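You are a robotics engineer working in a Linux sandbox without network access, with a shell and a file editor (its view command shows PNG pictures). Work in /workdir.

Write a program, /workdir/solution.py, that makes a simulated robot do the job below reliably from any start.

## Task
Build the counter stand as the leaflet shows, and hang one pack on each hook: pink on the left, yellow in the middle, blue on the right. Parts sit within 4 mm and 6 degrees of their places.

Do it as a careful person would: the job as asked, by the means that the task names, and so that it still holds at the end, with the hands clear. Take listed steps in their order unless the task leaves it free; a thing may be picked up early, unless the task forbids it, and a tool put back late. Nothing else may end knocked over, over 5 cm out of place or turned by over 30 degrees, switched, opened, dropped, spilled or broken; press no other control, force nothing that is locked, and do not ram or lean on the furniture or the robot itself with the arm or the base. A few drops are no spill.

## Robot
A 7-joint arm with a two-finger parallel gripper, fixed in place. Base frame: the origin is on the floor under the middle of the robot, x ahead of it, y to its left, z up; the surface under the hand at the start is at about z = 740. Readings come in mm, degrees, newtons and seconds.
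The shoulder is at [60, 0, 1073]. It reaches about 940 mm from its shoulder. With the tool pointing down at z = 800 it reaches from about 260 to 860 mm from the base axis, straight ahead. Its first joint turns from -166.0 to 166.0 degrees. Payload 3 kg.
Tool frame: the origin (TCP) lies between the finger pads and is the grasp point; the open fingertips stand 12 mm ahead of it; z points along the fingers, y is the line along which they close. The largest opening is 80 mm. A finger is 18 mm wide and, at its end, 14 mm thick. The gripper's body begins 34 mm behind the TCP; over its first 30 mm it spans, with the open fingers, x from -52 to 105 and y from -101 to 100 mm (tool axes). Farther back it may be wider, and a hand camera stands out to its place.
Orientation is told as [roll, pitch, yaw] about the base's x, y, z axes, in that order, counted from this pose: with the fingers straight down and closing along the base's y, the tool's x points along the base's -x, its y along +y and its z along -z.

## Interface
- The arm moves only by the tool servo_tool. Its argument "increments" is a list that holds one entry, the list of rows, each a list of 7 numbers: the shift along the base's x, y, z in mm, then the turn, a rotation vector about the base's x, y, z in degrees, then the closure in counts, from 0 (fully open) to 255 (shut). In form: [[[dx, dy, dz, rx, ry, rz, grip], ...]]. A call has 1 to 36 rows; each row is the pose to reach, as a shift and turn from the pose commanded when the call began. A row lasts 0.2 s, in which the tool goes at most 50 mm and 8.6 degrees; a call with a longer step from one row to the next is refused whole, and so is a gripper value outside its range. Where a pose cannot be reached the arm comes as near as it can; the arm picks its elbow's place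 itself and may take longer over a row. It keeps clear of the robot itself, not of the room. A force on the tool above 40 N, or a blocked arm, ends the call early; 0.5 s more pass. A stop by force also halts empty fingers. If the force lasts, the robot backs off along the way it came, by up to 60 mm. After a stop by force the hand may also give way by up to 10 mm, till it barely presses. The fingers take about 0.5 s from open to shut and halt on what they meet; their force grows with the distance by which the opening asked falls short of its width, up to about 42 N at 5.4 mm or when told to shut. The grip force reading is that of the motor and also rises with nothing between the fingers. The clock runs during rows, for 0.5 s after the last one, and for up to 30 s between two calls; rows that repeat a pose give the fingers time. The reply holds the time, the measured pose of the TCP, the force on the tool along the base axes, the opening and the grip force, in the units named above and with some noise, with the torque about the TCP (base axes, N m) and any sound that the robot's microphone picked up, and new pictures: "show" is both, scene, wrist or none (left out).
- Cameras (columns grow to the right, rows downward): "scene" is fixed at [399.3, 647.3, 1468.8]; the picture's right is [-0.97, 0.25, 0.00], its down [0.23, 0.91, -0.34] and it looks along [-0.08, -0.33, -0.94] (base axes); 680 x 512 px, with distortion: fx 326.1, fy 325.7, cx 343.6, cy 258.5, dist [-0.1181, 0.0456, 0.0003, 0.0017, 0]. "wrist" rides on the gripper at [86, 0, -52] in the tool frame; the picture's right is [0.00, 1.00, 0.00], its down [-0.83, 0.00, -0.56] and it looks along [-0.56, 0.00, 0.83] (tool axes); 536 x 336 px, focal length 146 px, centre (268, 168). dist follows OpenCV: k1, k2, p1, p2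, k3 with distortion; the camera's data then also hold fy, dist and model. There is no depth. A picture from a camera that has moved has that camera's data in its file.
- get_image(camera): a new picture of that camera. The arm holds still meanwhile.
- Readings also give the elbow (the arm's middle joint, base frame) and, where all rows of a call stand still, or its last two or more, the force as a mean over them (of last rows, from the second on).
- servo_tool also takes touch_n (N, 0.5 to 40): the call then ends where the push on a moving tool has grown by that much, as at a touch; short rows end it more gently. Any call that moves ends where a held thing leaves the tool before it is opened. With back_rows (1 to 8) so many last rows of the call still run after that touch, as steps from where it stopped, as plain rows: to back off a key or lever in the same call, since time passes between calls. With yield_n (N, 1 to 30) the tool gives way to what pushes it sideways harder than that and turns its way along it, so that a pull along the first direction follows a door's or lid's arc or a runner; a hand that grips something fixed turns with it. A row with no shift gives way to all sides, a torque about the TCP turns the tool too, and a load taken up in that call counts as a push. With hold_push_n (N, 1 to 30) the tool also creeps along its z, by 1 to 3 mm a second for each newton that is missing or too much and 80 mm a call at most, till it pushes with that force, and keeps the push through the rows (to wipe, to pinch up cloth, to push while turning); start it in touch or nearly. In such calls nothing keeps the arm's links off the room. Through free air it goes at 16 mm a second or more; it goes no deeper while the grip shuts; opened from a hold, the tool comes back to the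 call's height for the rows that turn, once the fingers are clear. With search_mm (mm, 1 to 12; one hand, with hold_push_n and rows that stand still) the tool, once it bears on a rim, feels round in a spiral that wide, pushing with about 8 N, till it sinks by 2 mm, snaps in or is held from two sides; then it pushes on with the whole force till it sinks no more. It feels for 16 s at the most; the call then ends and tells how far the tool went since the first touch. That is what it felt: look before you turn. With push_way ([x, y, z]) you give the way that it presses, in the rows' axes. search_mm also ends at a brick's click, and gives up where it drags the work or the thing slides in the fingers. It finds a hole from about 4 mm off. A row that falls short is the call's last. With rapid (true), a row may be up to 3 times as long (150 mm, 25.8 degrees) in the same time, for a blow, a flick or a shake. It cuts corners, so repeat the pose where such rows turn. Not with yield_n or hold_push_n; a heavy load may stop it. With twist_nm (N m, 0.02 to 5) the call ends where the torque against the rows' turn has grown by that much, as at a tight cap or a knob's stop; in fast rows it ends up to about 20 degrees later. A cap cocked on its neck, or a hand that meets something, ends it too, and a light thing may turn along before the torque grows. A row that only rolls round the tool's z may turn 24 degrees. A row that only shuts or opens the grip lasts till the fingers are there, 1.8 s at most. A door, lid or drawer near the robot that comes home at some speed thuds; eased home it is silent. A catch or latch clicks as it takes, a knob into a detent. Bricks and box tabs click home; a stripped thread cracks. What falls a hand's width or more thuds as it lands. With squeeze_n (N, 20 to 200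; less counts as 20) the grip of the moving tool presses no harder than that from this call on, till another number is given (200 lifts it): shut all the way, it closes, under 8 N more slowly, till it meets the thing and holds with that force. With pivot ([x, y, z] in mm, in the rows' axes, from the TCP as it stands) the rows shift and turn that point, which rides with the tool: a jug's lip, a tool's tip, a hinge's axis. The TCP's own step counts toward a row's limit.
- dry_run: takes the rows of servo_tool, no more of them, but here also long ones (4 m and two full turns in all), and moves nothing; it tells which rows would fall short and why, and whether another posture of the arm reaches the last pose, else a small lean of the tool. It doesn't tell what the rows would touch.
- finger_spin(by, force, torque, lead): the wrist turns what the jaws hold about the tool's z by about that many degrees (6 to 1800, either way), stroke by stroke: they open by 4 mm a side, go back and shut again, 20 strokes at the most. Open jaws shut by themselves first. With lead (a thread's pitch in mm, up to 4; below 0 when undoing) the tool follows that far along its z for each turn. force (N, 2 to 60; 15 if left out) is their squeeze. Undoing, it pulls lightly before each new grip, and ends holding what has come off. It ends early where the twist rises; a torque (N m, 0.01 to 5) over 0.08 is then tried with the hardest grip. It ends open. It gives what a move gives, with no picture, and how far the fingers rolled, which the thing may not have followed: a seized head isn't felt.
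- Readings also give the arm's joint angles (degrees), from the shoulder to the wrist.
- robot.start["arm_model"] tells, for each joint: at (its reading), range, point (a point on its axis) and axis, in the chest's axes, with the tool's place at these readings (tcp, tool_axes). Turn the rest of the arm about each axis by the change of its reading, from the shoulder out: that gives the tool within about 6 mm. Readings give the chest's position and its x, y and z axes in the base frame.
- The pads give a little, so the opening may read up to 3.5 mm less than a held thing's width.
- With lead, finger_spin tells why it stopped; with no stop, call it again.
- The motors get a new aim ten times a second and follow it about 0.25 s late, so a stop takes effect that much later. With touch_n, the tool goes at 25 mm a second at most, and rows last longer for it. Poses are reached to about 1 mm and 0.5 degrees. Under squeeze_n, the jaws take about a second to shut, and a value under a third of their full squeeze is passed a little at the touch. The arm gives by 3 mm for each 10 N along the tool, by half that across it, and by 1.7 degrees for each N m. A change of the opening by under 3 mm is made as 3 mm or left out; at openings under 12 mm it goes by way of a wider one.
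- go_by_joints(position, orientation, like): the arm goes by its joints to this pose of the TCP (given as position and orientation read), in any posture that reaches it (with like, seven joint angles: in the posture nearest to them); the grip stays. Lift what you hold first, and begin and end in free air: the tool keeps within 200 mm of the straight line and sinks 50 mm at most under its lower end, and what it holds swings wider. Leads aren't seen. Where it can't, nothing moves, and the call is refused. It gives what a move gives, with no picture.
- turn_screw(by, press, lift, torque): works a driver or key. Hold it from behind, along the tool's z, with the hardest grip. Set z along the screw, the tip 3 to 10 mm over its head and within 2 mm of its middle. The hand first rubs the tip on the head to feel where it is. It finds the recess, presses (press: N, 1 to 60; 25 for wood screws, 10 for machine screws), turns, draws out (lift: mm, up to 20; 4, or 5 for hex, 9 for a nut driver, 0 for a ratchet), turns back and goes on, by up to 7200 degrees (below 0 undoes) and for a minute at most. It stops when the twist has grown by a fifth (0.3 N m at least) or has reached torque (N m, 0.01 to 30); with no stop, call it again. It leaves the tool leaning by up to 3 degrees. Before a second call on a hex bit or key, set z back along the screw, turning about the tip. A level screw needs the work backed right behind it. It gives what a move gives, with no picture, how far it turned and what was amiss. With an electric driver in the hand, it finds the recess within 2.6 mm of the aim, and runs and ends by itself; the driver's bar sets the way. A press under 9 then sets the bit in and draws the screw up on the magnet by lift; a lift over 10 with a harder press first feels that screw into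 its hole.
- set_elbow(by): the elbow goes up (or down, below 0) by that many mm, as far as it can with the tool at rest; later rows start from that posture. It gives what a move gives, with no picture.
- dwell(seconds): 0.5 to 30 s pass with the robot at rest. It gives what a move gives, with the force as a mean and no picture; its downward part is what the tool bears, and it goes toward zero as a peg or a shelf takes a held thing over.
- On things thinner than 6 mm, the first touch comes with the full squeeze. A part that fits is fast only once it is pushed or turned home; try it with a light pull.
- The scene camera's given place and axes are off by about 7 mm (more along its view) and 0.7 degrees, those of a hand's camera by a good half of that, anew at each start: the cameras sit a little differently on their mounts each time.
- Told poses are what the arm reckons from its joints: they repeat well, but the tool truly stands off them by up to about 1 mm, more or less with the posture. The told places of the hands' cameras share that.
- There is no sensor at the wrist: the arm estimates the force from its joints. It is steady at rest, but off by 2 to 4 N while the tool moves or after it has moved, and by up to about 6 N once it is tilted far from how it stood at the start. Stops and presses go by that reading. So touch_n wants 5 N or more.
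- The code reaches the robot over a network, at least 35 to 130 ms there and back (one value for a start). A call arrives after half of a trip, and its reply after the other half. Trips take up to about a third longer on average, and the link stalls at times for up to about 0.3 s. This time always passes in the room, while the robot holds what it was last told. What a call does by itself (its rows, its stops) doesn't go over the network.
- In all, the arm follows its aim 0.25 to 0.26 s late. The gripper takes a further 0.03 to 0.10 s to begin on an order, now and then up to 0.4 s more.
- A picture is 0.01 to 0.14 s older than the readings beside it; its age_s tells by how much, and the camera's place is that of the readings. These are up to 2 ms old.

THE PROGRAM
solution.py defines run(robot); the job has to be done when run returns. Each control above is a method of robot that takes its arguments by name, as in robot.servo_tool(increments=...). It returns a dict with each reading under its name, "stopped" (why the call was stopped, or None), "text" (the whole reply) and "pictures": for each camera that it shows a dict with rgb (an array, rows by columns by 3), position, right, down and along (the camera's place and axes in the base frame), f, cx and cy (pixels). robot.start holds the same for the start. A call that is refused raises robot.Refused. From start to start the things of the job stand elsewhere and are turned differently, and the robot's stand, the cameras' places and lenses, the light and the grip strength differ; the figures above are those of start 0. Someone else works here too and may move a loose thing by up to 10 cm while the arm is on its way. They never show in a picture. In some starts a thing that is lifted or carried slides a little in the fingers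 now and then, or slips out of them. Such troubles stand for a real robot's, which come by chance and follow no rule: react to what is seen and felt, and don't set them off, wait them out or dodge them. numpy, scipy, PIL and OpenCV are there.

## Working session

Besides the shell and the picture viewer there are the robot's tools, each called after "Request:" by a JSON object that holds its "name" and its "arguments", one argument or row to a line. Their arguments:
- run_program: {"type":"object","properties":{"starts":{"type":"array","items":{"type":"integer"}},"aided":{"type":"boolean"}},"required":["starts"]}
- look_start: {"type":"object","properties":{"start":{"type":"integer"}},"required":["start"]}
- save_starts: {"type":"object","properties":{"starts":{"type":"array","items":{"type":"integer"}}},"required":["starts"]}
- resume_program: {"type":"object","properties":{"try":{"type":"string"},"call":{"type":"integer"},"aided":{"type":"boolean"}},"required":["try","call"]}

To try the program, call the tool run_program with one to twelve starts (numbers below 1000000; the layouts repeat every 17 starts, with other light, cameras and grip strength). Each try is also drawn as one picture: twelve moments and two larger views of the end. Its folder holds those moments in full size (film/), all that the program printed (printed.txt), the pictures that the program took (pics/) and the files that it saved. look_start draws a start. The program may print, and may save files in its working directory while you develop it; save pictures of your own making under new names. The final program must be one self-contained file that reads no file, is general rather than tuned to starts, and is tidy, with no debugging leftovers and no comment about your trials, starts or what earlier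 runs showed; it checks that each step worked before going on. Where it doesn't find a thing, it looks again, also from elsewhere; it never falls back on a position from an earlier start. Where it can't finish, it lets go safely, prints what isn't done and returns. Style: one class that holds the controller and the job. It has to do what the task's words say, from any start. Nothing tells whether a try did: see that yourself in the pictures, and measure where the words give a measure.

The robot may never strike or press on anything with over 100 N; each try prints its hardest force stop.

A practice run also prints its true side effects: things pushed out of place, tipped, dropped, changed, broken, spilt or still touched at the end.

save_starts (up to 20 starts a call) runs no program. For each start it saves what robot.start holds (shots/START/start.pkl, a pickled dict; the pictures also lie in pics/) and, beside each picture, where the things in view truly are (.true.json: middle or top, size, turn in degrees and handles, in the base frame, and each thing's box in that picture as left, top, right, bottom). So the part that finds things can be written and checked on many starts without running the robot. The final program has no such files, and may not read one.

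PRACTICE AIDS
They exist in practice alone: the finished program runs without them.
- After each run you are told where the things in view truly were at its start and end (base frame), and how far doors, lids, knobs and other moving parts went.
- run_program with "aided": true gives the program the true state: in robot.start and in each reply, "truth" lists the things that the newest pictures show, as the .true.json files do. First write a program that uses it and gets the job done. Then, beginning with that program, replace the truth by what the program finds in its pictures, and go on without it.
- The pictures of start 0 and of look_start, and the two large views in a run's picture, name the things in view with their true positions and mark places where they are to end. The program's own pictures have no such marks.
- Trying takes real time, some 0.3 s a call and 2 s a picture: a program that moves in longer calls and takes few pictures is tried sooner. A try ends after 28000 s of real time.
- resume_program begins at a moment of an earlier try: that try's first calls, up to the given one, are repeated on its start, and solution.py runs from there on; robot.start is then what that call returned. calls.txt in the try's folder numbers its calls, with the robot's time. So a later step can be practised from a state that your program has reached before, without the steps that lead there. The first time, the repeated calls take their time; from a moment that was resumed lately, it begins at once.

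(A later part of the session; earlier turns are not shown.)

```bash
cd /workdir; cat src/a_geometry* src/b_parts*
```

```text
"""Builds the counter stand and hangs the packs on its hooks.

Lengths are in mm, angles in degrees, poses are 4 x 4 matrices.  All work is done in the stand's
frame: its origin lies on the table midway between the sockets, x points to the back, y to the
left and z up.  A part's own frame has these axes when the part is in its place.
"""
import itertools
from functools import partial
from types import SimpleNamespace as Record

import cv2
import numpy as np
from numpy.linalg import inv, norm
from scipy.spatial.transform import Rotation


def pose(x=0.0, y=0.0, z=0.0, rx=0.0, ry=0.0, rz=0.0):
    """A shift with turns about the fixed x, y and z axes, in that order."""
    result = np.eye(4)
    result[:3, :3] = Rotation.from_euler("xyz", [rx, ry, rz], degrees=True).as_matrix()
    result[:3, 3] = x, y, z
    return result


def shifts(points):
    """The poses that shift to these points without a turn."""
    result = np.tile(np.eye(4), points.shape[:-1] + (1, 1))
    result[..., :3, 3] = points
    return result


def from_twist(twists):
    """The poses of one or many rows of a shift and a rotation vector."""
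    twists = np.array(twists, float)
    result = shifts(twists[..., :3])
    result[..., :3, :3] = Rotation.from_rotvec(twists[..., 3:], degrees=True).as_matrix()
    return result


def from_lines(starts, ends, sideways):
    """Poses midway between points, with x along the line and y as near to sideways as can be."""
    x = (ends - starts) / norm(ends - starts, axis=-1, keepdims=True)
    z = np.cross(x, sideways)
    z /= norm(z, axis=-1, keepdims=True)
    result = shifts((starts + ends) / 2)
    result[..., :3, :3] = np.stack([x, np.cross(z, x), z], -1)
    return result


def difference(start, end):
    """The shift and rotation vector, in the outer frame, that lead from one pose to another."""
    turn = Rotation.from_matrix(end[..., :3, :3] @ start[..., :3, :3].swapaxes(-1, -2))
    return np.concatenate([end[..., :3, 3] - start[..., :3, 3], turn.as_rotvec(degrees=True)], -1)


def moved(start, step):
    """A pose after a shift and a turn about its own origin, both given in the outer frame."""
    result = from_twist(step)
    result[..., :3, :3] = result[..., :3, :3] @ start[:3, :3]
    result[..., :3, 3] += start[:3, 3]
    return result


def around(goal, steps):
    """The poses that lie off a goal by these steps, taken along the outer frame's axes."""
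    return moved(goal, difference(np.eye(4), np.array(steps)))


def heading(poses):
    """How far poses are turned about the vertical."""
    return np.degrees(np.arctan2(poses[..., 1, 0] - poses[..., 0, 1], poses[..., 0, 0] + poses[..., 1, 1]))


def interpolate(corners, shift, turn, pause=False):
    """Poses along straight legs, in steps no longer than given; a pause repeats each sharp corner."""
    poses, way = [corners[0]], np.zeros(3)
    for start, end in zip(corners, corners[1:]):
        leg = difference(start, end)
        count = int(np.ceil(max(norm(leg[:3]) / shift, norm(leg[3:]) / turn) - 0.01))
        if pause and count and norm(way) > 10 and way @ leg[:3] < 0.8 * norm(way) * norm(leg[:3]):
            poses.append(start)
        if count:
            poses.extend(moved(start, np.outer(np.arange(1, count + 1) / count, leg)))
            way = leg[:3] / count
    return np.array(poses)


def transform(poses, points):
    """Points in the outer frame of one pose or of each of many."""
    return points @ poses[..., :3, :3].swapaxes(-1, -2) + poses[..., None, :3, 3]


def lattice(xs, ys, zs):
    return np.stack(np.meshgrid(xs, ys, zs, indexing="ij"), -1).reshape(-1, 3).astype(float)


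def ramp(value, low, high):
    return np.clip((value - low) / (high - low), 0, 1)


def cramp(gap):
    """What it costs to work with so little room."""
    return np.maximum(10 - gap, 0) ** 2 / 8


def prism(profile, axis, low, high):
    """The corners of a convex profile drawn out along one axis."""
    count = len(profile)
    corners = np.empty((2 * count, 3))
    corners[:, [a for a in range(3) if a != axis]] = np.tile(profile, (2, 1))
    corners[:, axis] = np.repeat([low, high], count)
    return corners


def box(x0, x1, y0, y1, z0, z1):
    return prism([(x0, y0), (x1, y0), (x1, y1), (x0, y1)], 2, z0, z1)


def wall(outer, inner, low, top, lead, axis, start, end):
    """One side of a slot, with a lead-in at its upper inner edge."""
    profile = [(outer, low), (outer, top), (inner + np.sign(outer - inner) * lead, top),
               (inner, top - 1.6 * lead), (inner, low)]
    return prism(profile, axis, start, end)


def faces(corners):
    """Eight outward planes that bound a prism."""
    count = len(corners) // 2
    triples = [(0, 1, 2), (count, count + 1, count + 2)]
    triples += [(i % count, (i + 1) % count, count + i % count) for i in range(6)]
    a, b, c = corners[np.array(triples).T]
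    normals = np.cross(b - a, c - a)
    normals *= (np.sign((normals * (a - corners.mean(0))).sum(1)) / norm(normals, axis=1))[:, None]
    return np.c_[normals, -(normals * a).sum(1)]


def shape(*solids):
    """A body made of (colour, prism) pairs, with what vision and planning need to know of it."""
    corners = [solid for _, solid in solids]
    planes = np.array([faces(solid) for solid in corners])
    points, ways, shades = [], [], []
    for colour, solid in solids:
        count = len(solid) // 2
        for i in range(count):
            j = (i + 1) % count
            for a, b in solid[[[i, j], [count + i, count + j], [i, count + i]]]:
                length = norm(b - a)
                pieces = int(min(length / 2, 6 + length / 8))
                points += [a + (b - a) * (k + 0.5) / pieces for k in range(pieces)]
                ways += [(b - a) / length] * pieces
                shades += [colour] * pieces
    points, ways = np.array(points), np.array(ways)
    across = np.cross(ways, [0.31, 0.57, 0.76])
    across /= norm(across, axis=1, keepdims=True)
    angles = (np.arange(24) * np.pi / 12 + 0.05)[:, None, None]
    ring = points + 0.15 * (np.cos(angles) * across + np.sin(angles) * np.cross(ways, across))
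    buried = np.any([(ring @ p[:, :3].T + p[:, 3] < 0).all(-1) for p in planes], 0).sum(0)
    real = (buried != 12) & (buried < 23)
    low, high = (np.array([bound(solid, 0) for solid in corners]) for bound in (np.min, np.max))
    return Record(solids=solids, corners=np.vstack(corners), planes=planes, points=points[real], ways=ways[real],
                  shades=np.array(shades)[real], centres=(low + high) / 2, halves=(high - low) / 2,
                  middle=(low.min(0) + high.max(0)) / 2, size=high.max(0) - low.min(0),
                  colours=sorted({colour for colour, _ in solids} - {"clear"}))


def block(*bounds):
    """The shape of a plain obstacle."""
    return shape(("clear", box(*bounds)))


def point_gaps(offsets, halves):
    """How far points lie outside upright boxes, given from the boxes' centres."""
    return norm(np.maximum(np.abs(offsets) - halves, 0), axis=-1)


def box_gaps(offsets, axes, halves, upright_halves):
    """How far turned boxes are from upright ones at the least, by their separating axes."""
    own = axes.swapaxes(1, 2)
    crossed = np.cross(own[:, :, None], np.eye(3)).reshape(-1, 9, 3)
    lengths = norm(crossed, axis=2, keepdims=True)
    crossed = np.where(lengths > 0.01, crossed / (lengths + 1e-9), own[:, :1])
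    ways = np.concatenate([own, np.broadcast_to(np.eye(3), own.shape), crossed], 1)
    gaps = (np.abs(ways @ offsets[..., None]) - np.abs(ways @ axes) @ halves[..., None]
            - np.abs(ways) @ upright_halves[..., None])
    return gaps[..., 0].max(1)


def hidden(points, eye, body):
    """Whether a body stands between the eye and each point."""
    planes = body.shape.planes @ inv(body.pose)
    near = planes[..., :3] @ points.T + planes[..., 3:] + 0.05
    far = planes[..., :3] @ eye[:, None] + planes[..., 3:]
    with np.errstate(divide="ignore", invalid="ignore"):
        crossing = near / (near - far)
    enter = np.where(far < near, crossing, 0).max(1)
    leave = np.where(far >= near, crossing, 1).min(1)
    return (np.minimum(leave, 1) > np.maximum(enter, 0)).any(0)


def overlap(thing, other):
    """The share of a thing's edges that lie in or close by another thing."""
    points = transform(inv(other.pose) @ thing.pose, thing.shape.points)
    outside = np.abs(points[:, None] - other.shape.centres) - other.shape.halves
    return np.mean(outside.max(2).min(1) < 6)


def middle_of(thing):
    return thing.pose @ shifts(thing.shape.middle)


QUARTER_TURNS = from_twist(np.pad(Rotation.create_group("O").as_rotvec(degrees=True), ((0, 0), (3, 0))))

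SIDES = (1, -1)

# The stand's measures.
POST_Y = 140.0
SOCKET_FLOOR = 14.3
CRADLE_FLOORS = (91.5, 213.5)
CRADLE_X = -12.3
SLOT_FLOOR = 264.3
POST_LENGTH = 284.5
CHANNEL_X = -99.0
CHANNEL_FLOOR = 16.0
NOTCHES = {"pink": 85.0, "yellow": 0.0, "blue": -85.0}
NOTCH_FLOOR = 15.6
HOOK_DROOP = -2.0
ARM_TOP = -14.2
PACK_X = -34.0
HOLE = (72.0, 84.3)
HEADER_TAB = 8.0


def base_shape():
    solids = [("white", box(-109.8, 39.3, -164.5, 164.5, 2.3, 12.6))]
    for s in SIDES:
        solids.append(("dark", wall(CHANNEL_X + 5.8 * s, CHANNEL_X + 2 * s, 12.6, 24.2, 1, 1, -124.7, 124.7)))
        solids.append(("dark", box(CHANNEL_X - 2, CHANNEL_X + 2, 121.8 * s, 124.7 * s, 12.6, 24.2)))
        for y in (POST_Y, -POST_Y):
            solids.append(("white", wall(12.2 * s, 8.2 * s, 12.6, 47.2, 1.5, 1, y - 14.2, y + 14.2)))
            solids.append(("white", wall(y + 14.2 * s, y + 10.2 * s, 12.6, 47.2, 1.5, 0, -8.2, 8.2)))
    return shape(*solids)


def upright_shape():
    solids = [("white", box(-8, 8, -10, 10, 0, SLOT_FLOOR))]
    solids += [("white", wall(8 * s, 2 * s, SLOT_FLOOR, POST_LENGTH, 2.9, 1, -10, 10)) for s in SIDES]
    for z in CRADLE_FLOORS:
        solids.append(("dark", box(-20.5, -8, -10, 10, z - 7, z)))
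        solids.append(("dark", wall(-20.5, -16.5, z, z + 16.5, 1.6, 1, -10, 10)))
    return shape(*solids)


def bar_shape():
    profile = [(-4, 0), (4, 0), (4, 13.4), (2.6, NOTCH_FLOOR), (-2.6, NOTCH_FLOOR), (-4, 13.4)]
    solids = [prism(profile, 1, -150.7, 150.7)]
    for s in SIDES:
        solids.append(box(-7.9, 7.9, 150.7 * s, 157 * s, 0, 20.6))
        solids.append(wall(150.7 * s, 94.5 * s, 1, 20.6, 1.9, 0, -4, 4))
        land = [(9.5, 1), (75.5, 1), (75.5, 17.6), (73.6, 20.6), (11.4, 20.6), (9.5, 17.6)]
        solids.append(prism(np.array(land) * (s, 1), 0, -4, 4))
    return shape(*[("orange", solid) for solid in solids])


def hook_shape():
    tip = [(-54.1, ARM_TOP), (-54.1, ARM_TOP - 2.9), (-60.8, -12.4), (-60.8, -11.4)]
    solids = [box(-7.7, 7.4, -8.7, 8.7, 0, 18.8), box(-7.7, -4.1, -8.7, 8.7, -17.5, 0),
              box(4.1, 7.4, -8.7, 8.7, -10.7, 0), box(-54.1, -7.7, -4.1, 4.1, ARM_TOP - 2.9, ARM_TOP),
              prism(tip, 1, -4.1, 4.1)]
    return shape(*[("dark", solid) for solid in solids])


def pack_shape(colour):
    spans = [(-32, 32, 0, HOLE[0]), (-32, -10, *HOLE), (10, 32, *HOLE), (-32, 32, HOLE[1], 91)]
    return shape(*[(colour, box(-1.1, 1.1, *span)) for span in spans], ("clear", box(-7, 7, -25, 25, 13, 55)))


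def header_shape():
    tab = [(-128, HEADER_TAB), (-128, 4), (-124, 0), (124, 0), (128, 4), (128, HEADER_TAB)]
    return shape(("purple", box(-1.5, 1.5, -154, 154, HEADER_TAB, 68)), ("purple", prism(tab, 0, -1.5, 1.5)))


def card_marks(colour, half_length, rows, top, blanks):
    """The marks of a long card; its blanks, in the print or in notches, tell which way up it is."""
    along = np.linspace(4 - half_length, half_length - 4, 11)
    around = np.vstack([lattice(0, (half_length + 7, -half_length - 7), np.linspace(*rows, 3)),
                        lattice(0, along[::3], (-7, top + 7))])
    return [(colour, lattice(0, along, rows), 0.9), (colour, around, -0.7), (colour, blanks, -0.4),
            (colour, blanks * (1, 1, -1) + (0, 0, top), 0.4)]


def pack_kind(colour):
    face = np.vstack([lattice(0, (-28, -16, 16, 28), (61, 74, 87)), lattice(0, (-29, 29), (20, 40))])
    around = np.vstack([lattice(0, (-39, 39), (40, 64, 86)), lattice(0, (-24, 0, 24), 98)])
    return Record(shape=pack_shape(colour), key=(0, 0, 63), cell=4, rest=pose(z=8), two_faced=True,
                  marks=[(colour, face, 1), (colour, around, -0.7)])


BASE_RIM = np.vstack([lattice((-124, 53), np.linspace(-150, 150, 5), 6), lattice((-95, -55, -15), (-178, 178), 6)])

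# For each kind of thing: its shape; a key point that shows its first colour and the grid on which
# that point is sought; how it stands in its holder; whether it is the same after half a turn; and
# marks, groups of points that do (weight above 0) or do not (below 0) show a colour.
KINDS = {
    "base": Record(
        shape=base_shape(), key=(-35, 0, 12), cell=12, rest=pose(), two_faced=False,
        marks=[("bright", lattice((-80, -50, -22, 30), np.linspace(-155, 155, 6), 12), 1.6),
               ("bright", lattice(CHANNEL_X, np.linspace(-115, 115, 9), 22), -0.6),
               ("bright", BASE_RIM, -0.7), ("white", BASE_RIM, -0.3), ("dark", BASE_RIM, -1.2)]),
    "leaflet": Record(
        shape=shape(("white", box(-1, 1, -215, 215, 0, 298))), key=(0, 0, 8), cell=8, rest=pose(ry=30),
        two_faced=False,
        marks=[("white", np.vstack([lattice(0, np.linspace(-205, 205, 9), 7), lattice(0, (-207, 207), (35, 70))]), 1),
               ("white", np.vstack([lattice(0, np.linspace(-205, 205, 9), -9), lattice(0, (-226, 226), (10, 40))]), -1)]),
    "upright": Record(
        shape=upright_shape(), key=(-16, 0, 96), cell=4, rest=pose(z=8), two_faced=False,
        marks=[("dark", lattice(-17, (-5, 5), (90, 102, 212, 224)), 0.6),
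               ("white", lattice(0, (-5, 5), (55, 70, 140, 160, 180, 255, 275)), 0.4),
               ("dark", lattice(-17, (-19, 19), (96, 218)), -0.3),
               ("dark", lattice(-12, 0, (68, 126, 190, 248)), -0.3)]),
    "bar": Record(
        shape=bar_shape(), key=(0, 0, 8), cell=4, rest=pose(z=4), two_faced=True,
        marks=[("orange", lattice(0, np.linspace(-152, 152, 17), 9), 1),
               ("orange", lattice((-3, 3), (-165, 165), (6, 14)), -0.3),
               ("orange", np.vstack([lattice((-16, 16), (-120, -40, 40, 120), 9),
                                     lattice(0, (-120, 120), (-10, 30))]), -0.3)]),
    "strip": Record(
        shape=shape(("yellow", box(-1.5, 1.5, -120, 120, 0, 35))), key=(0, 0, 29), cell=4, rest=pose(z=8),
        two_faced=True, marks=card_marks("yellow", 120, (5, 32), 35, lattice(0, np.linspace(-62, 62, 16), (24, 27)))),
    "header": Record(
        shape=header_shape(), key=(0, 0, 58), cell=5, rest=pose(z=8), two_faced=True,
        marks=card_marks("purple", 154, (14, 62), 68, lattice(0, (-148, -136, 136, 148), 3))),
    "hook": Record(
        shape=hook_shape(), key=(0, 0, 9), cell=3, rest=pose(z=40, ry=HOOK_DROOP), two_faced=False,
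        marks=[("dark", np.vstack([lattice((-4, 4), (-5, 5), (4, 15)), lattice(-6, (-5, 5), -10)]), 0.5),
               ("dark", lattice(np.linspace(-18, -55, 6), 0, -15.5), 0.5),
               ("dark", np.vstack([lattice((-30, -50), (-11, 11), -15.5), [(-70, 0, -14), (-35, 0, 2), (-35, 0, -30)],
                                   [(0, 18, 12), (0, -18, 12), (17, 0, 12), (0, 0, 29)]]), -0.6)]),
    **{colour: pack_kind(colour) for colour in NOTCHES},
}



# What holds a part that stands ready, in that part's frame.
HOLDERS = {"upright": block(-13, 13, -15, 15, -8, 29), "hook": block(-4, 4, -20, 20, -40, 0),
           **dict.fromkeys(NOTCHES, block(-6, 6, -38, 38, -8, 12))}


def new_thing(name, place, views=(), body=None):
    """A thing is sure while its pose is known, and astray once it has left where it stood ready."""
    kind = KINDS.get(name)
    return Record(name=name, kind=kind, shape=body or kind.shape, pose=place, views=list(views), score=0,
                  sure=True, astray=False)
```

```bash
cd /workdir; cat src/b2_robot* src/b3_handling* src/d_motion*
```

```text
# The tool with its fingers straight down and its camera towards -x.
DOWN = np.diag([-1.0, 1.0, -1.0, 1.0])

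# The shut hand in the tool's frame: its body, its fingers and what stands out above them.
FINGER = [box(-9, 9, 0, 15, -6, 12), box(-10, 10, 3, 21, -14, -6), box(-10.5, 10.5, 7, 26, -34, -14)]
HAND = np.array([box(-21, 21, -101, 101, -62, -34), *(solid * (1, s, 1) for s in SIDES for solid in FINGER),
                 box(-31, 31, -101, 101, -105, -55), box(-52, -28, -16, 16, -92, -45), box(72, 105, -15, 15, -80, -42),
                 box(28, 72, -15, 15, -100, -60), box(-25, 25, -100, 105, -145, -105)])
HAND_SIDES = np.array([0, 1, 1, 1, -1, -1, -1, 0, 0, 0, 0, 0])
HAND_HALVES = np.ptp(HAND, axis=1) / 2

# Balls that cover the arm: sideways, lengthways and radius on the forearm, from the wrist; and
# outwards, along the tool and radius on the wrist.
FOREARM = np.array([(55, 0, 55), (80, 0, 50), (90, -55, 40), (85, -95, 36), (70, -135, 38), (45, -180, 48),
                    (0, -220, 60), (0, -300, 60), (0, -380, 62)])
WRIST = np.array([(0, 0, 52), (44, 0, 50), (88, -35, 48), (88, 10, 48), (88, 55, 47), (88, 85, 45)])
TRUNK = block(-200, 110, -110, 110, -900, 100)
SCENE_CAMERA = block(-45, 45, -45, 45, -25, 300)

# The joints keep off a stretched elbow, a straight wrist and an elbow swung far out.
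EASY_LOW = (-180, -180, -100, 36, -180, 0, -360)
EASY_HIGH = (180, 180, 100, 180, 180, 180, 360)
EASE_PER_DEGREE = np.array([1, 1, 0.5, 0.7, 1, 0.8, 1])

# A gap that is wide enough, the height of the holders' plates, and that of all that may lie unseen.
ROOMY = 20.0
PLATES = 8.0
CLUTTER = 42.0


def hand_solids(openings):
    """The corners of the hand's boxes at one opening or at each of many."""
    return HAND + np.multiply.outer(openings, HAND_SIDES)[..., None, None] * (0, 0.5, 0)


# A grasp: the tool's pose in the part's frame, the part's width there, how much deeper the fingers
# feel for the surface under a thin part, and how little the grasp is liked.
GRASP = np.dtype([("pose", float, (4, 4)), ("width", float), ("sink", float), ("cost", float)])


def usual_grasps(width, headings, spots, pitches):
    """Grasps from above at spots given as (towards the camera, up); the first spot and pitch are the best."""
    return [(pose(rz=yaw) @ pose(x=-spot[0], z=spot[1], ry=pitch) @ DOWN, width, 0,
             abs(pitch - pitches[0]) / 12 + norm(np.subtract(spot, spots[0]) / (20, 5)))
            for yaw, spot, pitch in itertools.product(headings, spots, pitches)]


def other_grasps(body, core, offsets):
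    """Grasps on a part's core from all sides, as far as the hand keeps clear of the rest of it."""
    grasps = []
    for turn, offset, pitch, deep in itertools.product(QUARTER_TURNS, offsets, (0, -22, 22, -45, 45), (True, False)):
        length, width, depth = np.abs(np.ptp(core, axis=0) @ turn[:3, :3])
        thin, flush = depth < 5, abs(body.size @ turn[:3, 2]) < 5
        if width > 70 or abs(offset) > max(length / 2 - 6, 0) or flush and pitch or depth < 15 and not deep:
            continue
        reach = -1.5 if thin else min(depth - 1.5, 16) - 4 * (not deep)
        cos, sin = np.cos(np.radians(pitch)), abs(np.sin(np.radians(pitch)))
        pad = reach - depth / 2 - 9 * (cos + sin)
        tool = shifts(core.mean(0)) @ turn @ pose(x=offset, z=pad, ry=pitch) @ pose(z=-3)
        centres = transform(tool, hand_solids(width + 6).mean(1))
        part, solid = np.indices((len(HAND), len(body.centres))).reshape(2, -1)
        gaps = box_gaps(centres[part] - body.centres[solid], np.tile(tool[:3, :3], (len(part), 1, 1)),
                        HAND_HALVES[part], body.halves[solid])
        if gaps.min() > 2:
            cost = 6 + abs(pitch) / (6 if thin else 15) + np.hypot(offset, pad) / 20 + 5 * (not deep)
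            grasps.append((tool, width, thin * 10 / cos, cost))
    return grasps


def slot_tries(slack, last_slack):
    """Shifts with which a part is tried in a slot, each with how far short of its place it may seem to stop."""
    nudges = [(0, 0), (0, 0), (1.5, 0), (-1.5, 0), (0, 2), (0, -2), (0, 6), (0, -6)]
    return [(x, y, 0, slack) for x, y in nudges] + [(0, 0, 0, last_slack)]


def handling(name, spare, usual, entry, tries, core, offsets, rolls=(0,), rests=(), perches=()):
    """How a kind of part is taken and put.

    The fingers open by a spare width to take it, and a roll tips the hand away from a neighbour.  The
    entry is the way into its place, as poses in the frame of that place.  To be taken anew, it is
    set down on the table in one of its rests, or on top of an upright in one of its perches.
    """
    grasps = np.rec.array(usual + other_grasps(KINDS[name].shape, core, offsets), GRASP)
    return Record(spare=spare, usual=grasps[:len(usual)], grasps=grasps, entry=entry, tries=tries, rolls=rolls,
                  rests=rests, perches=perches)


def flat(height, middle):
    """The poses of a part that lies on either face, with its middle over the origin."""
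    return [pose(z=height, ry=90 * s) @ pose(z=-middle) for s in SIDES]


ACROSS = (90, -90)
LEANS = (0, -12, 12, -24, 24, -6, 6, -16, 16, -19, 20, 30, 36)
ROLLS = (0, -6, 6, -11, 11, -17, 17)
OFFSETS = (0, -25, 25, -45, 45, -60, 60, -110, 110)
HOOK_ON_BACK = pose(z=7.4, ry=90) @ pose(z=-3)
HANDLING = {
    "upright": handling(
        "upright", 24, usual_grasps(20, (0,), [(0, 264)], (-25, -15, -35, 0)), [pose(z=58), pose(z=-4.5)],
        slot_tries(5, 12), box(-8, 8, -10, 10, 0, POST_LENGTH), OFFSETS, rests=[pose()]),
    "strip": handling(
        "strip", 11, usual_grasps(3, ACROSS, [(30, 31), (30, 35), (30, 39)], LEANS[:3]), [pose(z=40), pose(z=-3)],
        slot_tries(5, 16), box(-1.5, 1.5, -120, 120, 0, 35), OFFSETS, ROLLS, [pose()], flat(1.5, 17.5)),
    "bar": handling(
        "bar", 16, usual_grasps(8, ACROSS, [(0, 14), *itertools.product((22, -22, 55, -55), (17, 23.5))], LEANS[:5]),
        [pose(-25, 3, 30), pose(-4, 3, 24, rz=-1.5), pose(-4, -1.5, 24, rz=-1.5), pose(0.3, -1.5, 24), pose(0.3, 0, 20),
         pose(z=-3)], slot_tries(3.5, 8), box(-4, 4, -150, 150, 0, 20.6), OFFSETS[1:], ROLLS, [pose()], flat(4, 9)),
    "hook": handling(
        "hook", 16, usual_grasps(15.1, ACROSS, [(0, 14)], LEANS),
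        [pose(-2, 0, 42), pose(-2, 0, 13), pose(0.3, 0, 13), pose(z=-3)], slot_tries(3.5, 4.5),
        box(-7.7, 7.4, -8.7, 8.7, 0, 18.8), (0,), perches=[HOOK_ON_BACK],
        rests=[pose(z=17.5), HOOK_ON_BACK, pose(z=8.7, rx=90), pose(z=8.7, rx=-90)]),
    "header": handling(
        "header", 17, usual_grasps(3, ACROSS, [(0, 56), (30, 56)], LEANS[:5]), [pose(z=50), pose(z=-4)],
        slot_tries(13, 17), box(-1.5, 1.5, -124, 124, 0, 68), OFFSETS, rests=[pose()], perches=flat(1.5, 35)),
    **dict.fromkeys(NOTCHES, handling(
        "pink", 11, usual_grasps(2.2, ACROSS, [(-21, 92.5)], LEANS[:7]),
        [pose(x=-42, z=32), pose(x=-40, z=6), pose(z=6), pose(z=0.7)],
        [(0, y, z, 15) for y, z in ((0, 0), (0, 4), (0, -4), (0, 8), (5, 1), (-5, 1))],
        box(-1.1, 1.1, -32, 32, 0, 91), OFFSETS, perches=flat(7, 37))),
}
SET_DOWN = [pose(z=40), pose(z=7), pose(z=-5)]
BACK = pose(z=-52)
LEVEL = 0.15
LIFT = pose(z=52)
SLIDES = np.arange(-1.0, 20)


def grasps_for(thing):
    """A part's grasps; to pinch a card that lies aslant, both fingers come down to its lower edge."""
    grasps = HANDLING[thing.name].grasps.copy()
    for grasp, flip in itertools.product(grasps, (0, 180) if abs(thing.pose[2, 0]) > 0.87 else ()):
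        at = thing.pose @ pose(rz=flip)
        tips = at @ grasp.pose @ pose(z=12)
        if grasp.sink and tips[2, 2] < 0:
            across = tips[:3, 1]
            turn = np.degrees(np.cross(across, across * (1, 1, 0)))
            grasp.pose = inv(at) @ moved(tips, np.r_[0, 0, -abs(across[2]) * grasp.width / 2, turn]) @ pose(z=-12)
    return grasps


def opening_for(thing, width, roll=0):
    return np.minimum(width + HANDLING[thing.name].spare + abs(roll) / 5, 80)


COUNTS = {"leaflet": 1, "header": 1, "strip": 1, "bar": 2, "upright": 2, "pink": 2, "yellow": 2, "blue": 2, "hook": 6}
SPREADS = {"base": (8, 8, 0, 0, 0, 3), "leaflet": (8, 8, 4, 0, 0, 3), "bar": (4, 8, 5, 1.5, 0, 3),
           "strip": (4, 8, 4, 0.5, 3, 3), "header": (4, 8, 4, 0.5, 2, 3)}
CLEAR_SCORE = 0.5
LEAST_MATCH = 0.22
TRIES = 10
MOVES = 90

TABLE_HEIGHT = 740.0
TABLE = np.array([(-300, 330), (-560, 640)])
MAP_CELL = 10
PARKING = (-200, 0)
SEARCH_SPOTS = [(-100, 300), (-100, 0), (-130, -300), (120, -300), (120, 0), (0, 500), (-50, -480)]


def stations(*rows):
    """Poses of the tool from rows of (x, y, z, pitch, yaw)."""
    return np.array([pose(x, y, z, ry=pitch, rz=yaw) @ DOWN for x, y, z, pitch, yaw in rows])


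# The line, in the tool's frame, along which its camera sees best; and poses from which it looks.
SIGHT = np.array([-0.34, 0, 0.94])
OVERVIEW = stations((-170, -330, 345, 0, 0), (-150, -110, 345, 0, -40), (-130, 130, 345, 0, 40), (-150, 390, 345, 0, 0))
BASE_VIEWS = stations((-60, 40, 120, 0, 80), (-10, 0, 150, -20, 30), (-90, 0, 130, 22, 0), (-60, -20, 120, 0, -80))
STOCK_VIEWS = stations((-190, -230, 220, -10, -25), (-190, -410, 220, -10, 15))
POST_VIEWS = stations((-90, 70, 280, -8, 0), (-90, -70, 280, -8, 0))
FRONT_VIEWS = stations((-170, 60, 230, -25, 0), (-170, -60, 300, -25, 0))
HOME = pose(-150, 0, 400) @ DOWN


class StandBuilder:
    """Finds the parts with the cameras, and puts them together in the leaflet's order.

    A step that goes wrong raises RuntimeError, and is tried again from what the cameras then show.
    """

    def __init__(self, robot):
        self.robot, self.reply = robot, robot.start
        model, chest = self.reply["arm_model"], np.array(self.reply["chest position"])
        tool = pose(*(chest + model["tcp"]))
        tool[:3, :3] = Rotation.from_matrix(np.transpose(model["tool_axes"])).as_matrix()
        low, high = np.transpose(model["range"])
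        self.arm = Record(zero=np.array(model["at"]), points=chest + model["point"], tool=tool,
                          axes=model["axis"] / norm(model["axis"], axis=1, keepdims=True),
                          low=np.maximum(low, EASY_LOW), high=np.minimum(high, EASY_HIGH))
        self.scene_camera = self.reply["pictures"]["scene"]["position"]
        self.frame = pose(z=TABLE_HEIGHT)
        self.mount, self.eye = None, np.eye(4)
        self.white, self.table_tint, self.hand_rim = np.ones(3, np.float32), np.full(3, 9.0), 31
        self.room = np.zeros(np.ptp(TABLE, axis=1) // MAP_CELL)
        self.random = np.random.default_rng(0)
        self.things, self.snags, self.places = [], [], self._places()
        self.opening, self.held, self.held_width, self.grip = 80.0, None, 0.0, np.eye(4)
        self.hand = None
        self.mishap, self.inspected = None, False



    # ------------------------------------------------------------------ the arm's model

    def _chain(self, joints):
        """For rows of joint angles: the tool's pose, and each joint's point and axis."""
        arm = self.arm
        turns = Rotation.from_rotvec(((joints - arm.zero)[..., None] * arm.axes).reshape(-1, 3), degrees=True)
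        links = np.tile(np.eye(4), (len(joints), 8, 1, 1))
        links[:, 0] = inv(self.frame)
        links[:, 1:, :3, :3] = turns.as_matrix().reshape(-1, 7, 3, 3)
        links[:, 1:, :3, 3] = arm.points - (links[:, 1:, :3, :3] @ arm.points[..., None])[..., 0]
        for i in range(1, 8):
            links[:, i] = links[:, i - 1] @ links[:, i]
        points, axes = ((links[:, :7, :3, :3] @ rows[..., None])[..., 0] for rows in (arm.points, arm.axes))
        return links[:, 7] @ arm.tool, points + links[:, :7, :3, 3], axes

    def _follow(self, paths, joints, free=np.ones(7)):
        """The joints, the arm's balls and its ease (below 0 it fails) as the tool follows each of many paths."""
        tool, points, axes = self._chain(joints)
        record = []
        for targets in paths.swapaxes(0, 1):
            error = difference(tool, targets) * np.repeat([0.001, np.pi / 180], 3)
            effect = np.concatenate([np.cross(axes, tool[:, None, :3, 3] - points) / 1000, axes], 2) * free[:, None]
            step = effect @ np.linalg.solve(effect.swapaxes(1, 2) @ effect + 1e-5 * np.eye(6), error[..., None])
            joints = joints + np.clip(np.degrees(step[..., 0]), -25, 25)
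            tool, points, axes = self._chain(joints)
            wrist, along = points[:, None, 4], tool[:, None, :3, 2]
            outwards = np.cross(along, axes[:, None, 5])
            balls = [wrist + FOREARM[:, :1] * axes[:, None, 5] + FOREARM[:, 1:2] * axes[:, None, 4],
                     wrist + WRIST[:, :1] * outwards + WRIST[:, 1:2] * along]
            ease = np.minimum(joints - self.arm.low, self.arm.high - joints) * EASE_PER_DEGREE
            ease = np.minimum(ease.min(1), 25 - 5 * norm(tool[:, :3, 3] - targets[:, :3, 3], axis=1))
            record.append((joints, np.concatenate(balls, 1), ease))
        return [np.stack(column, 1) for column in zip(*record)]

    def _posture(self, tools):
        """The joints that give these poses of the tool with the elbow at its highest."""
        places = self.frame @ tools @ DOWN
        joints = np.tile(self.arm.zero * (0, 1, 0, 1, 0, 1, 0), (len(tools), 1))
        joints[:, 0] = np.degrees(np.arctan2(places[:, 1, 3], places[:, 0, 3] - self.arm.points[0, 0]))
        joints[:, 6] = joints[:, 0] - heading(places)
        starts = self._chain(joints)[0]
        legs = difference(starts, tools)
        paths = np.array([moved(start, np.outer(np.minimum(np.arange(1, 15) / 12, 1), leg))
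                          for start, leg in zip(starts, legs)])
        joints = self._follow(paths, joints, np.array([1, 1, 0, 1, 1, 1, 1]))[0][:, -1]
        middle = (self.arm.low[6] + self.arm.high[6]) / 2
        joints[:, 6] = (joints[:, 6] - middle + 180) % 360 + middle - 180
        return joints

    def _clearance(self, paths, joints, openings, floor, without=None, load=None):
        """The gap that the hand, the arm and a load keep to all else at each step of each path.

        The fingers are to stay above the floor; the rest keeps above the holders' plates as well.
        """
        count = max(map(len, paths))
        paths = np.array([path[np.minimum(np.arange(count), len(path) - 1)] for path in paths])
        _, balls, ease = self._follow(paths, np.broadcast_to(joints, (len(paths), 7)))
        mounts = shifts(hand_solids(np.broadcast_to(openings, len(paths))).mean(2))
        halves = HAND_HALVES
        if load:
            mounts = np.concatenate([mounts, np.tile(self.grip @ shifts(load.shape.centres), (len(paths), 1, 1, 1))], 1)
            halves = np.vstack([halves, load.shape.halves])
        boxes = (paths[:, :, None] @ mounts[:, None]).reshape(-1, len(halves), 4, 4)
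        centres = np.concatenate([boxes[..., :3, 3], balls.reshape(len(boxes), -1, 3)], 1)
        radii = np.r_[norm(halves, axis=1), FOREARM[:, 2] + 4, WRIST[:, 2] + 2]
        depths = np.tile(radii, (len(boxes), 1))
        depths[:, :len(halves)] = (np.abs(boxes[..., 2, :3]) * halves).sum(2)
        floors = np.full(len(radii), max(floor, PLATES))
        floors[np.flatnonzero(HAND_SIDES)] = floor
        gaps = np.minimum(centres[..., 2] - depths - floors, ROOMY)
        fixtures = [Record(shape=body, pose=inv(self.frame) @ shifts(point))
                    for body, point in ((TRUNK, self.arm.points[1]), (SCENE_CAMERA, self.scene_camera))]
        for body in fixtures + [thing for thing in self.things if thing is not self.held and thing is not without]:
            local = transform(inv(body.pose), centres)
            step, part = np.nonzero(point_gaps(local - body.shape.middle, body.shape.size / 2) - radii < gaps)
            offsets = local[step, part, None] - body.shape.centres
            near = point_gaps(offsets, body.shape.halves) - radii[part, None]
            pair, solid = np.nonzero((near < ROOMY) & (part < len(halves))[:, None])
            axes = body.pose[:3, :3].T @ boxes[step[pair], part[pair], :3, :3]
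            near[pair, solid] = box_gaps(offsets[pair, solid], axes, halves[part[pair]], body.shape.halves[solid])
            gaps[step, part] = np.minimum(gaps[step, part], near.min(1))
        return np.minimum(gaps.min(1).reshape(ease.shape), ease)

    def _room_at(self, points):
        """How far the table is bare all round the spots under these points."""
        cells = np.clip((points[..., :2] - TABLE[:, 0]) // MAP_CELL, 0, np.subtract(self.room.shape, 1)).astype(int)
        return self.room[cells[..., 0], cells[..., 1]]

    def _routes(self, goal):
        """Ways through free air to a pose, as (length, knots, spin); a knot is a point and a share of the turn."""
        start = self.tool
        (ax, ay, az), (bx, by, bz) = start[:3, 3], goal[:3, 3]
        yaw = heading(goal @ inv(start))
        roll = self.reply["joint angles"][6] - self._posture(goal[None])[0, 6]
        spin = yaw + 360 * round((roll - yaw) / 360)
        turn = abs(spin) + norm(difference(start, pose(rz=-spin) @ goal)[3:])
        routes = []
        heights = [max(az, bz) + rise for rise in (0, 35, 70, 120, 180, 240, 300, 360)]
        lanes = [(ax, bx), (-115, -115), (-165, -165), (-220, -220)]
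        for height, (near, far), plumb, shares in itertools.product(
                heights[:2] + [height for height in heights[2:] if height < 480], lanes, (500, 70, 10),
                [(0, 1), (1, 1), (0, 0)]):
            if height - min(az, bz) > plumb or plumb == 500:
                knots = np.array([(ax, ay, az, 0), (ax, ay, min(height, az + plumb), 0), (near, ay, height, shares[0]),
                                  (far, by, height, shares[1]), (bx, by, min(height, bz + plumb), 1), (bx, by, bz, 1)])
                routes.append((norm(np.diff(knots * (1, 1, 1, turn), axis=0), axis=1).sum(), knots, spin))
        return sorted(routes, key=lambda route: route[0])

    def _corners(self, goal, knots, spin):
        """The poses of a route, with enough of them to tell which way round the tool turns."""
        start, corners = self.tool, []
        rest = difference(start, pose(rz=-spin) @ goal)[3:]
        for a, b in zip(knots, knots[1:]):
            for *point, share in np.linspace(a, b, 2 + int(abs(spin * (b[3] - a[3])) / 60))[1:]:
                corners.append(pose(rz=spin * share) @ moved(start, np.r_[0, 0, 0, rest * share]))
                corners[-1][:3, 3] = point
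        return [start, *corners]

    def _plan(self, goal):
        """The poses of a short way to a goal that is tight, if at all, only at its ends; or None.

        A load is carried over bare table rather than over other things.
        """
        routes, best, least = self._routes(goal), None, np.inf
        while routes and routes[0][0] < least:
            batch, routes = routes[:24], routes[24:]
            corners = [self._corners(goal, knots, spin) for _, knots, spin in batch]
            paths = [interpolate(poses, 20, 7) for poses in corners]
            gaps = self._clearance(paths, self.reply["joint angles"], max(self.opening, self.reply["opening"]),
                                   CLUTTER, load=self.held)
            for (length, _, _), poses, path, gap in zip(batch, corners, paths, gaps):
                gap = gap[:len(path)]
                needed = np.minimum(np.maximum.accumulate(gap), np.maximum.accumulate(gap[::-1])[::-1])
                cost = length + 1.5 * ((ROOMY - gap) ** 2).sum()
                if self.held:
                    spots = (path @ self.grip @ shifts(self.held.shape.middle))[:, :3, 3]
                    cost += norm(np.diff(spots[:, :2], axis=0), axis=1) @ ramp(self._room_at(spots[1:]), 50, 10)
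                if (gap > np.minimum(needed, 6) - 2).all() and gap[-1] > -25 and cost < least:
                    best, least = poses[1:], cost
        return best

    # ------------------------------------------------------------------ moving

    @staticmethod
    def _tool_in_robot(reply):
        return pose(*reply["position"], *reply["orientation"]) @ DOWN

    @property
    def tool(self):
        return inv(self.frame) @ self._tool_in_robot(self.reply)

    def _servo(self, poses, **options):
        """Sends one call's rows, and keeps track of what is held."""
        steps = difference(self._tool_in_robot(self.reply), self.frame @ poses)
        closure = round(255 * (1 - self.opening / 80))
        self.reply = self.robot.servo_tool(increments=[[[*step, closure] for step in steps.tolist()]], **options)
        if self.held:
            self.held.pose = self.tool @ self.grip
            if self.reply["opening"] < 0.8:
                lost, self.held = self.held, None
                lost.pose[2, 3] -= transform(lost.pose, lost.shape.corners)[:, 2].min()
                lost.sure = False
                raise RuntimeError(f"the {lost.name} slipped out of the fingers")

    def _run(self, corners, stride, **options):
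        """Moves the tool through poses, and tells whether it came to the last one unhindered."""
        rows = interpolate([self.tool, *corners], stride, 7.5, pause=True)
        rows = np.concatenate([rows[1:], rows[-1:]])
        while len(rows):
            turned = norm(difference(self.tool, rows[:36])[:, 3:], axis=1) > 165
            count = turned.argmax() if turned.any() else len(turned)
            self._servo(rows[:count], **options)
            if self.reply["stopped"] or norm(self.tool[:3, 3] - rows[count - 1, :3, 3]) > 5:
                return False
            rows = rows[count:]
        return True

    def _feel(self, goal, stride=5):
        """Moves slowly, stops at a touch, and tells whether the tool got there or nearly."""
        return self._run([goal], stride, touch_n=8) or norm(self.tool[:3, 3] - goal[:3, 3]) < 2.5

    def _set_opening(self, opening, **options):
        self.opening = opening
        self._servo(np.array([self.tool] * 3), **options)

    def _raise_elbow(self):
        elbow = self._chain(self._posture(self.tool[None]))[1][0, 3]
        if norm(transform(self.frame, elbow[None]) - self.reply["elbow"]) > 35:
            self.reply = self.robot.set_elbow(by=100)

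    def _travel(self, goal, detour=True):
        """Goes to a pose, if need be by way of a point high before the stand; tells whether there is a free way."""
        corners = self._plan(goal)
        if corners is None and detour and self._travel(HOME, detour=False):
            corners = self._plan(goal)
        if corners is None:
            return False
        if not self._run(corners, 30 if self.held else 42):
            raise RuntimeError("the arm was stopped on its way")
        self._raise_elbow()
        return True
```

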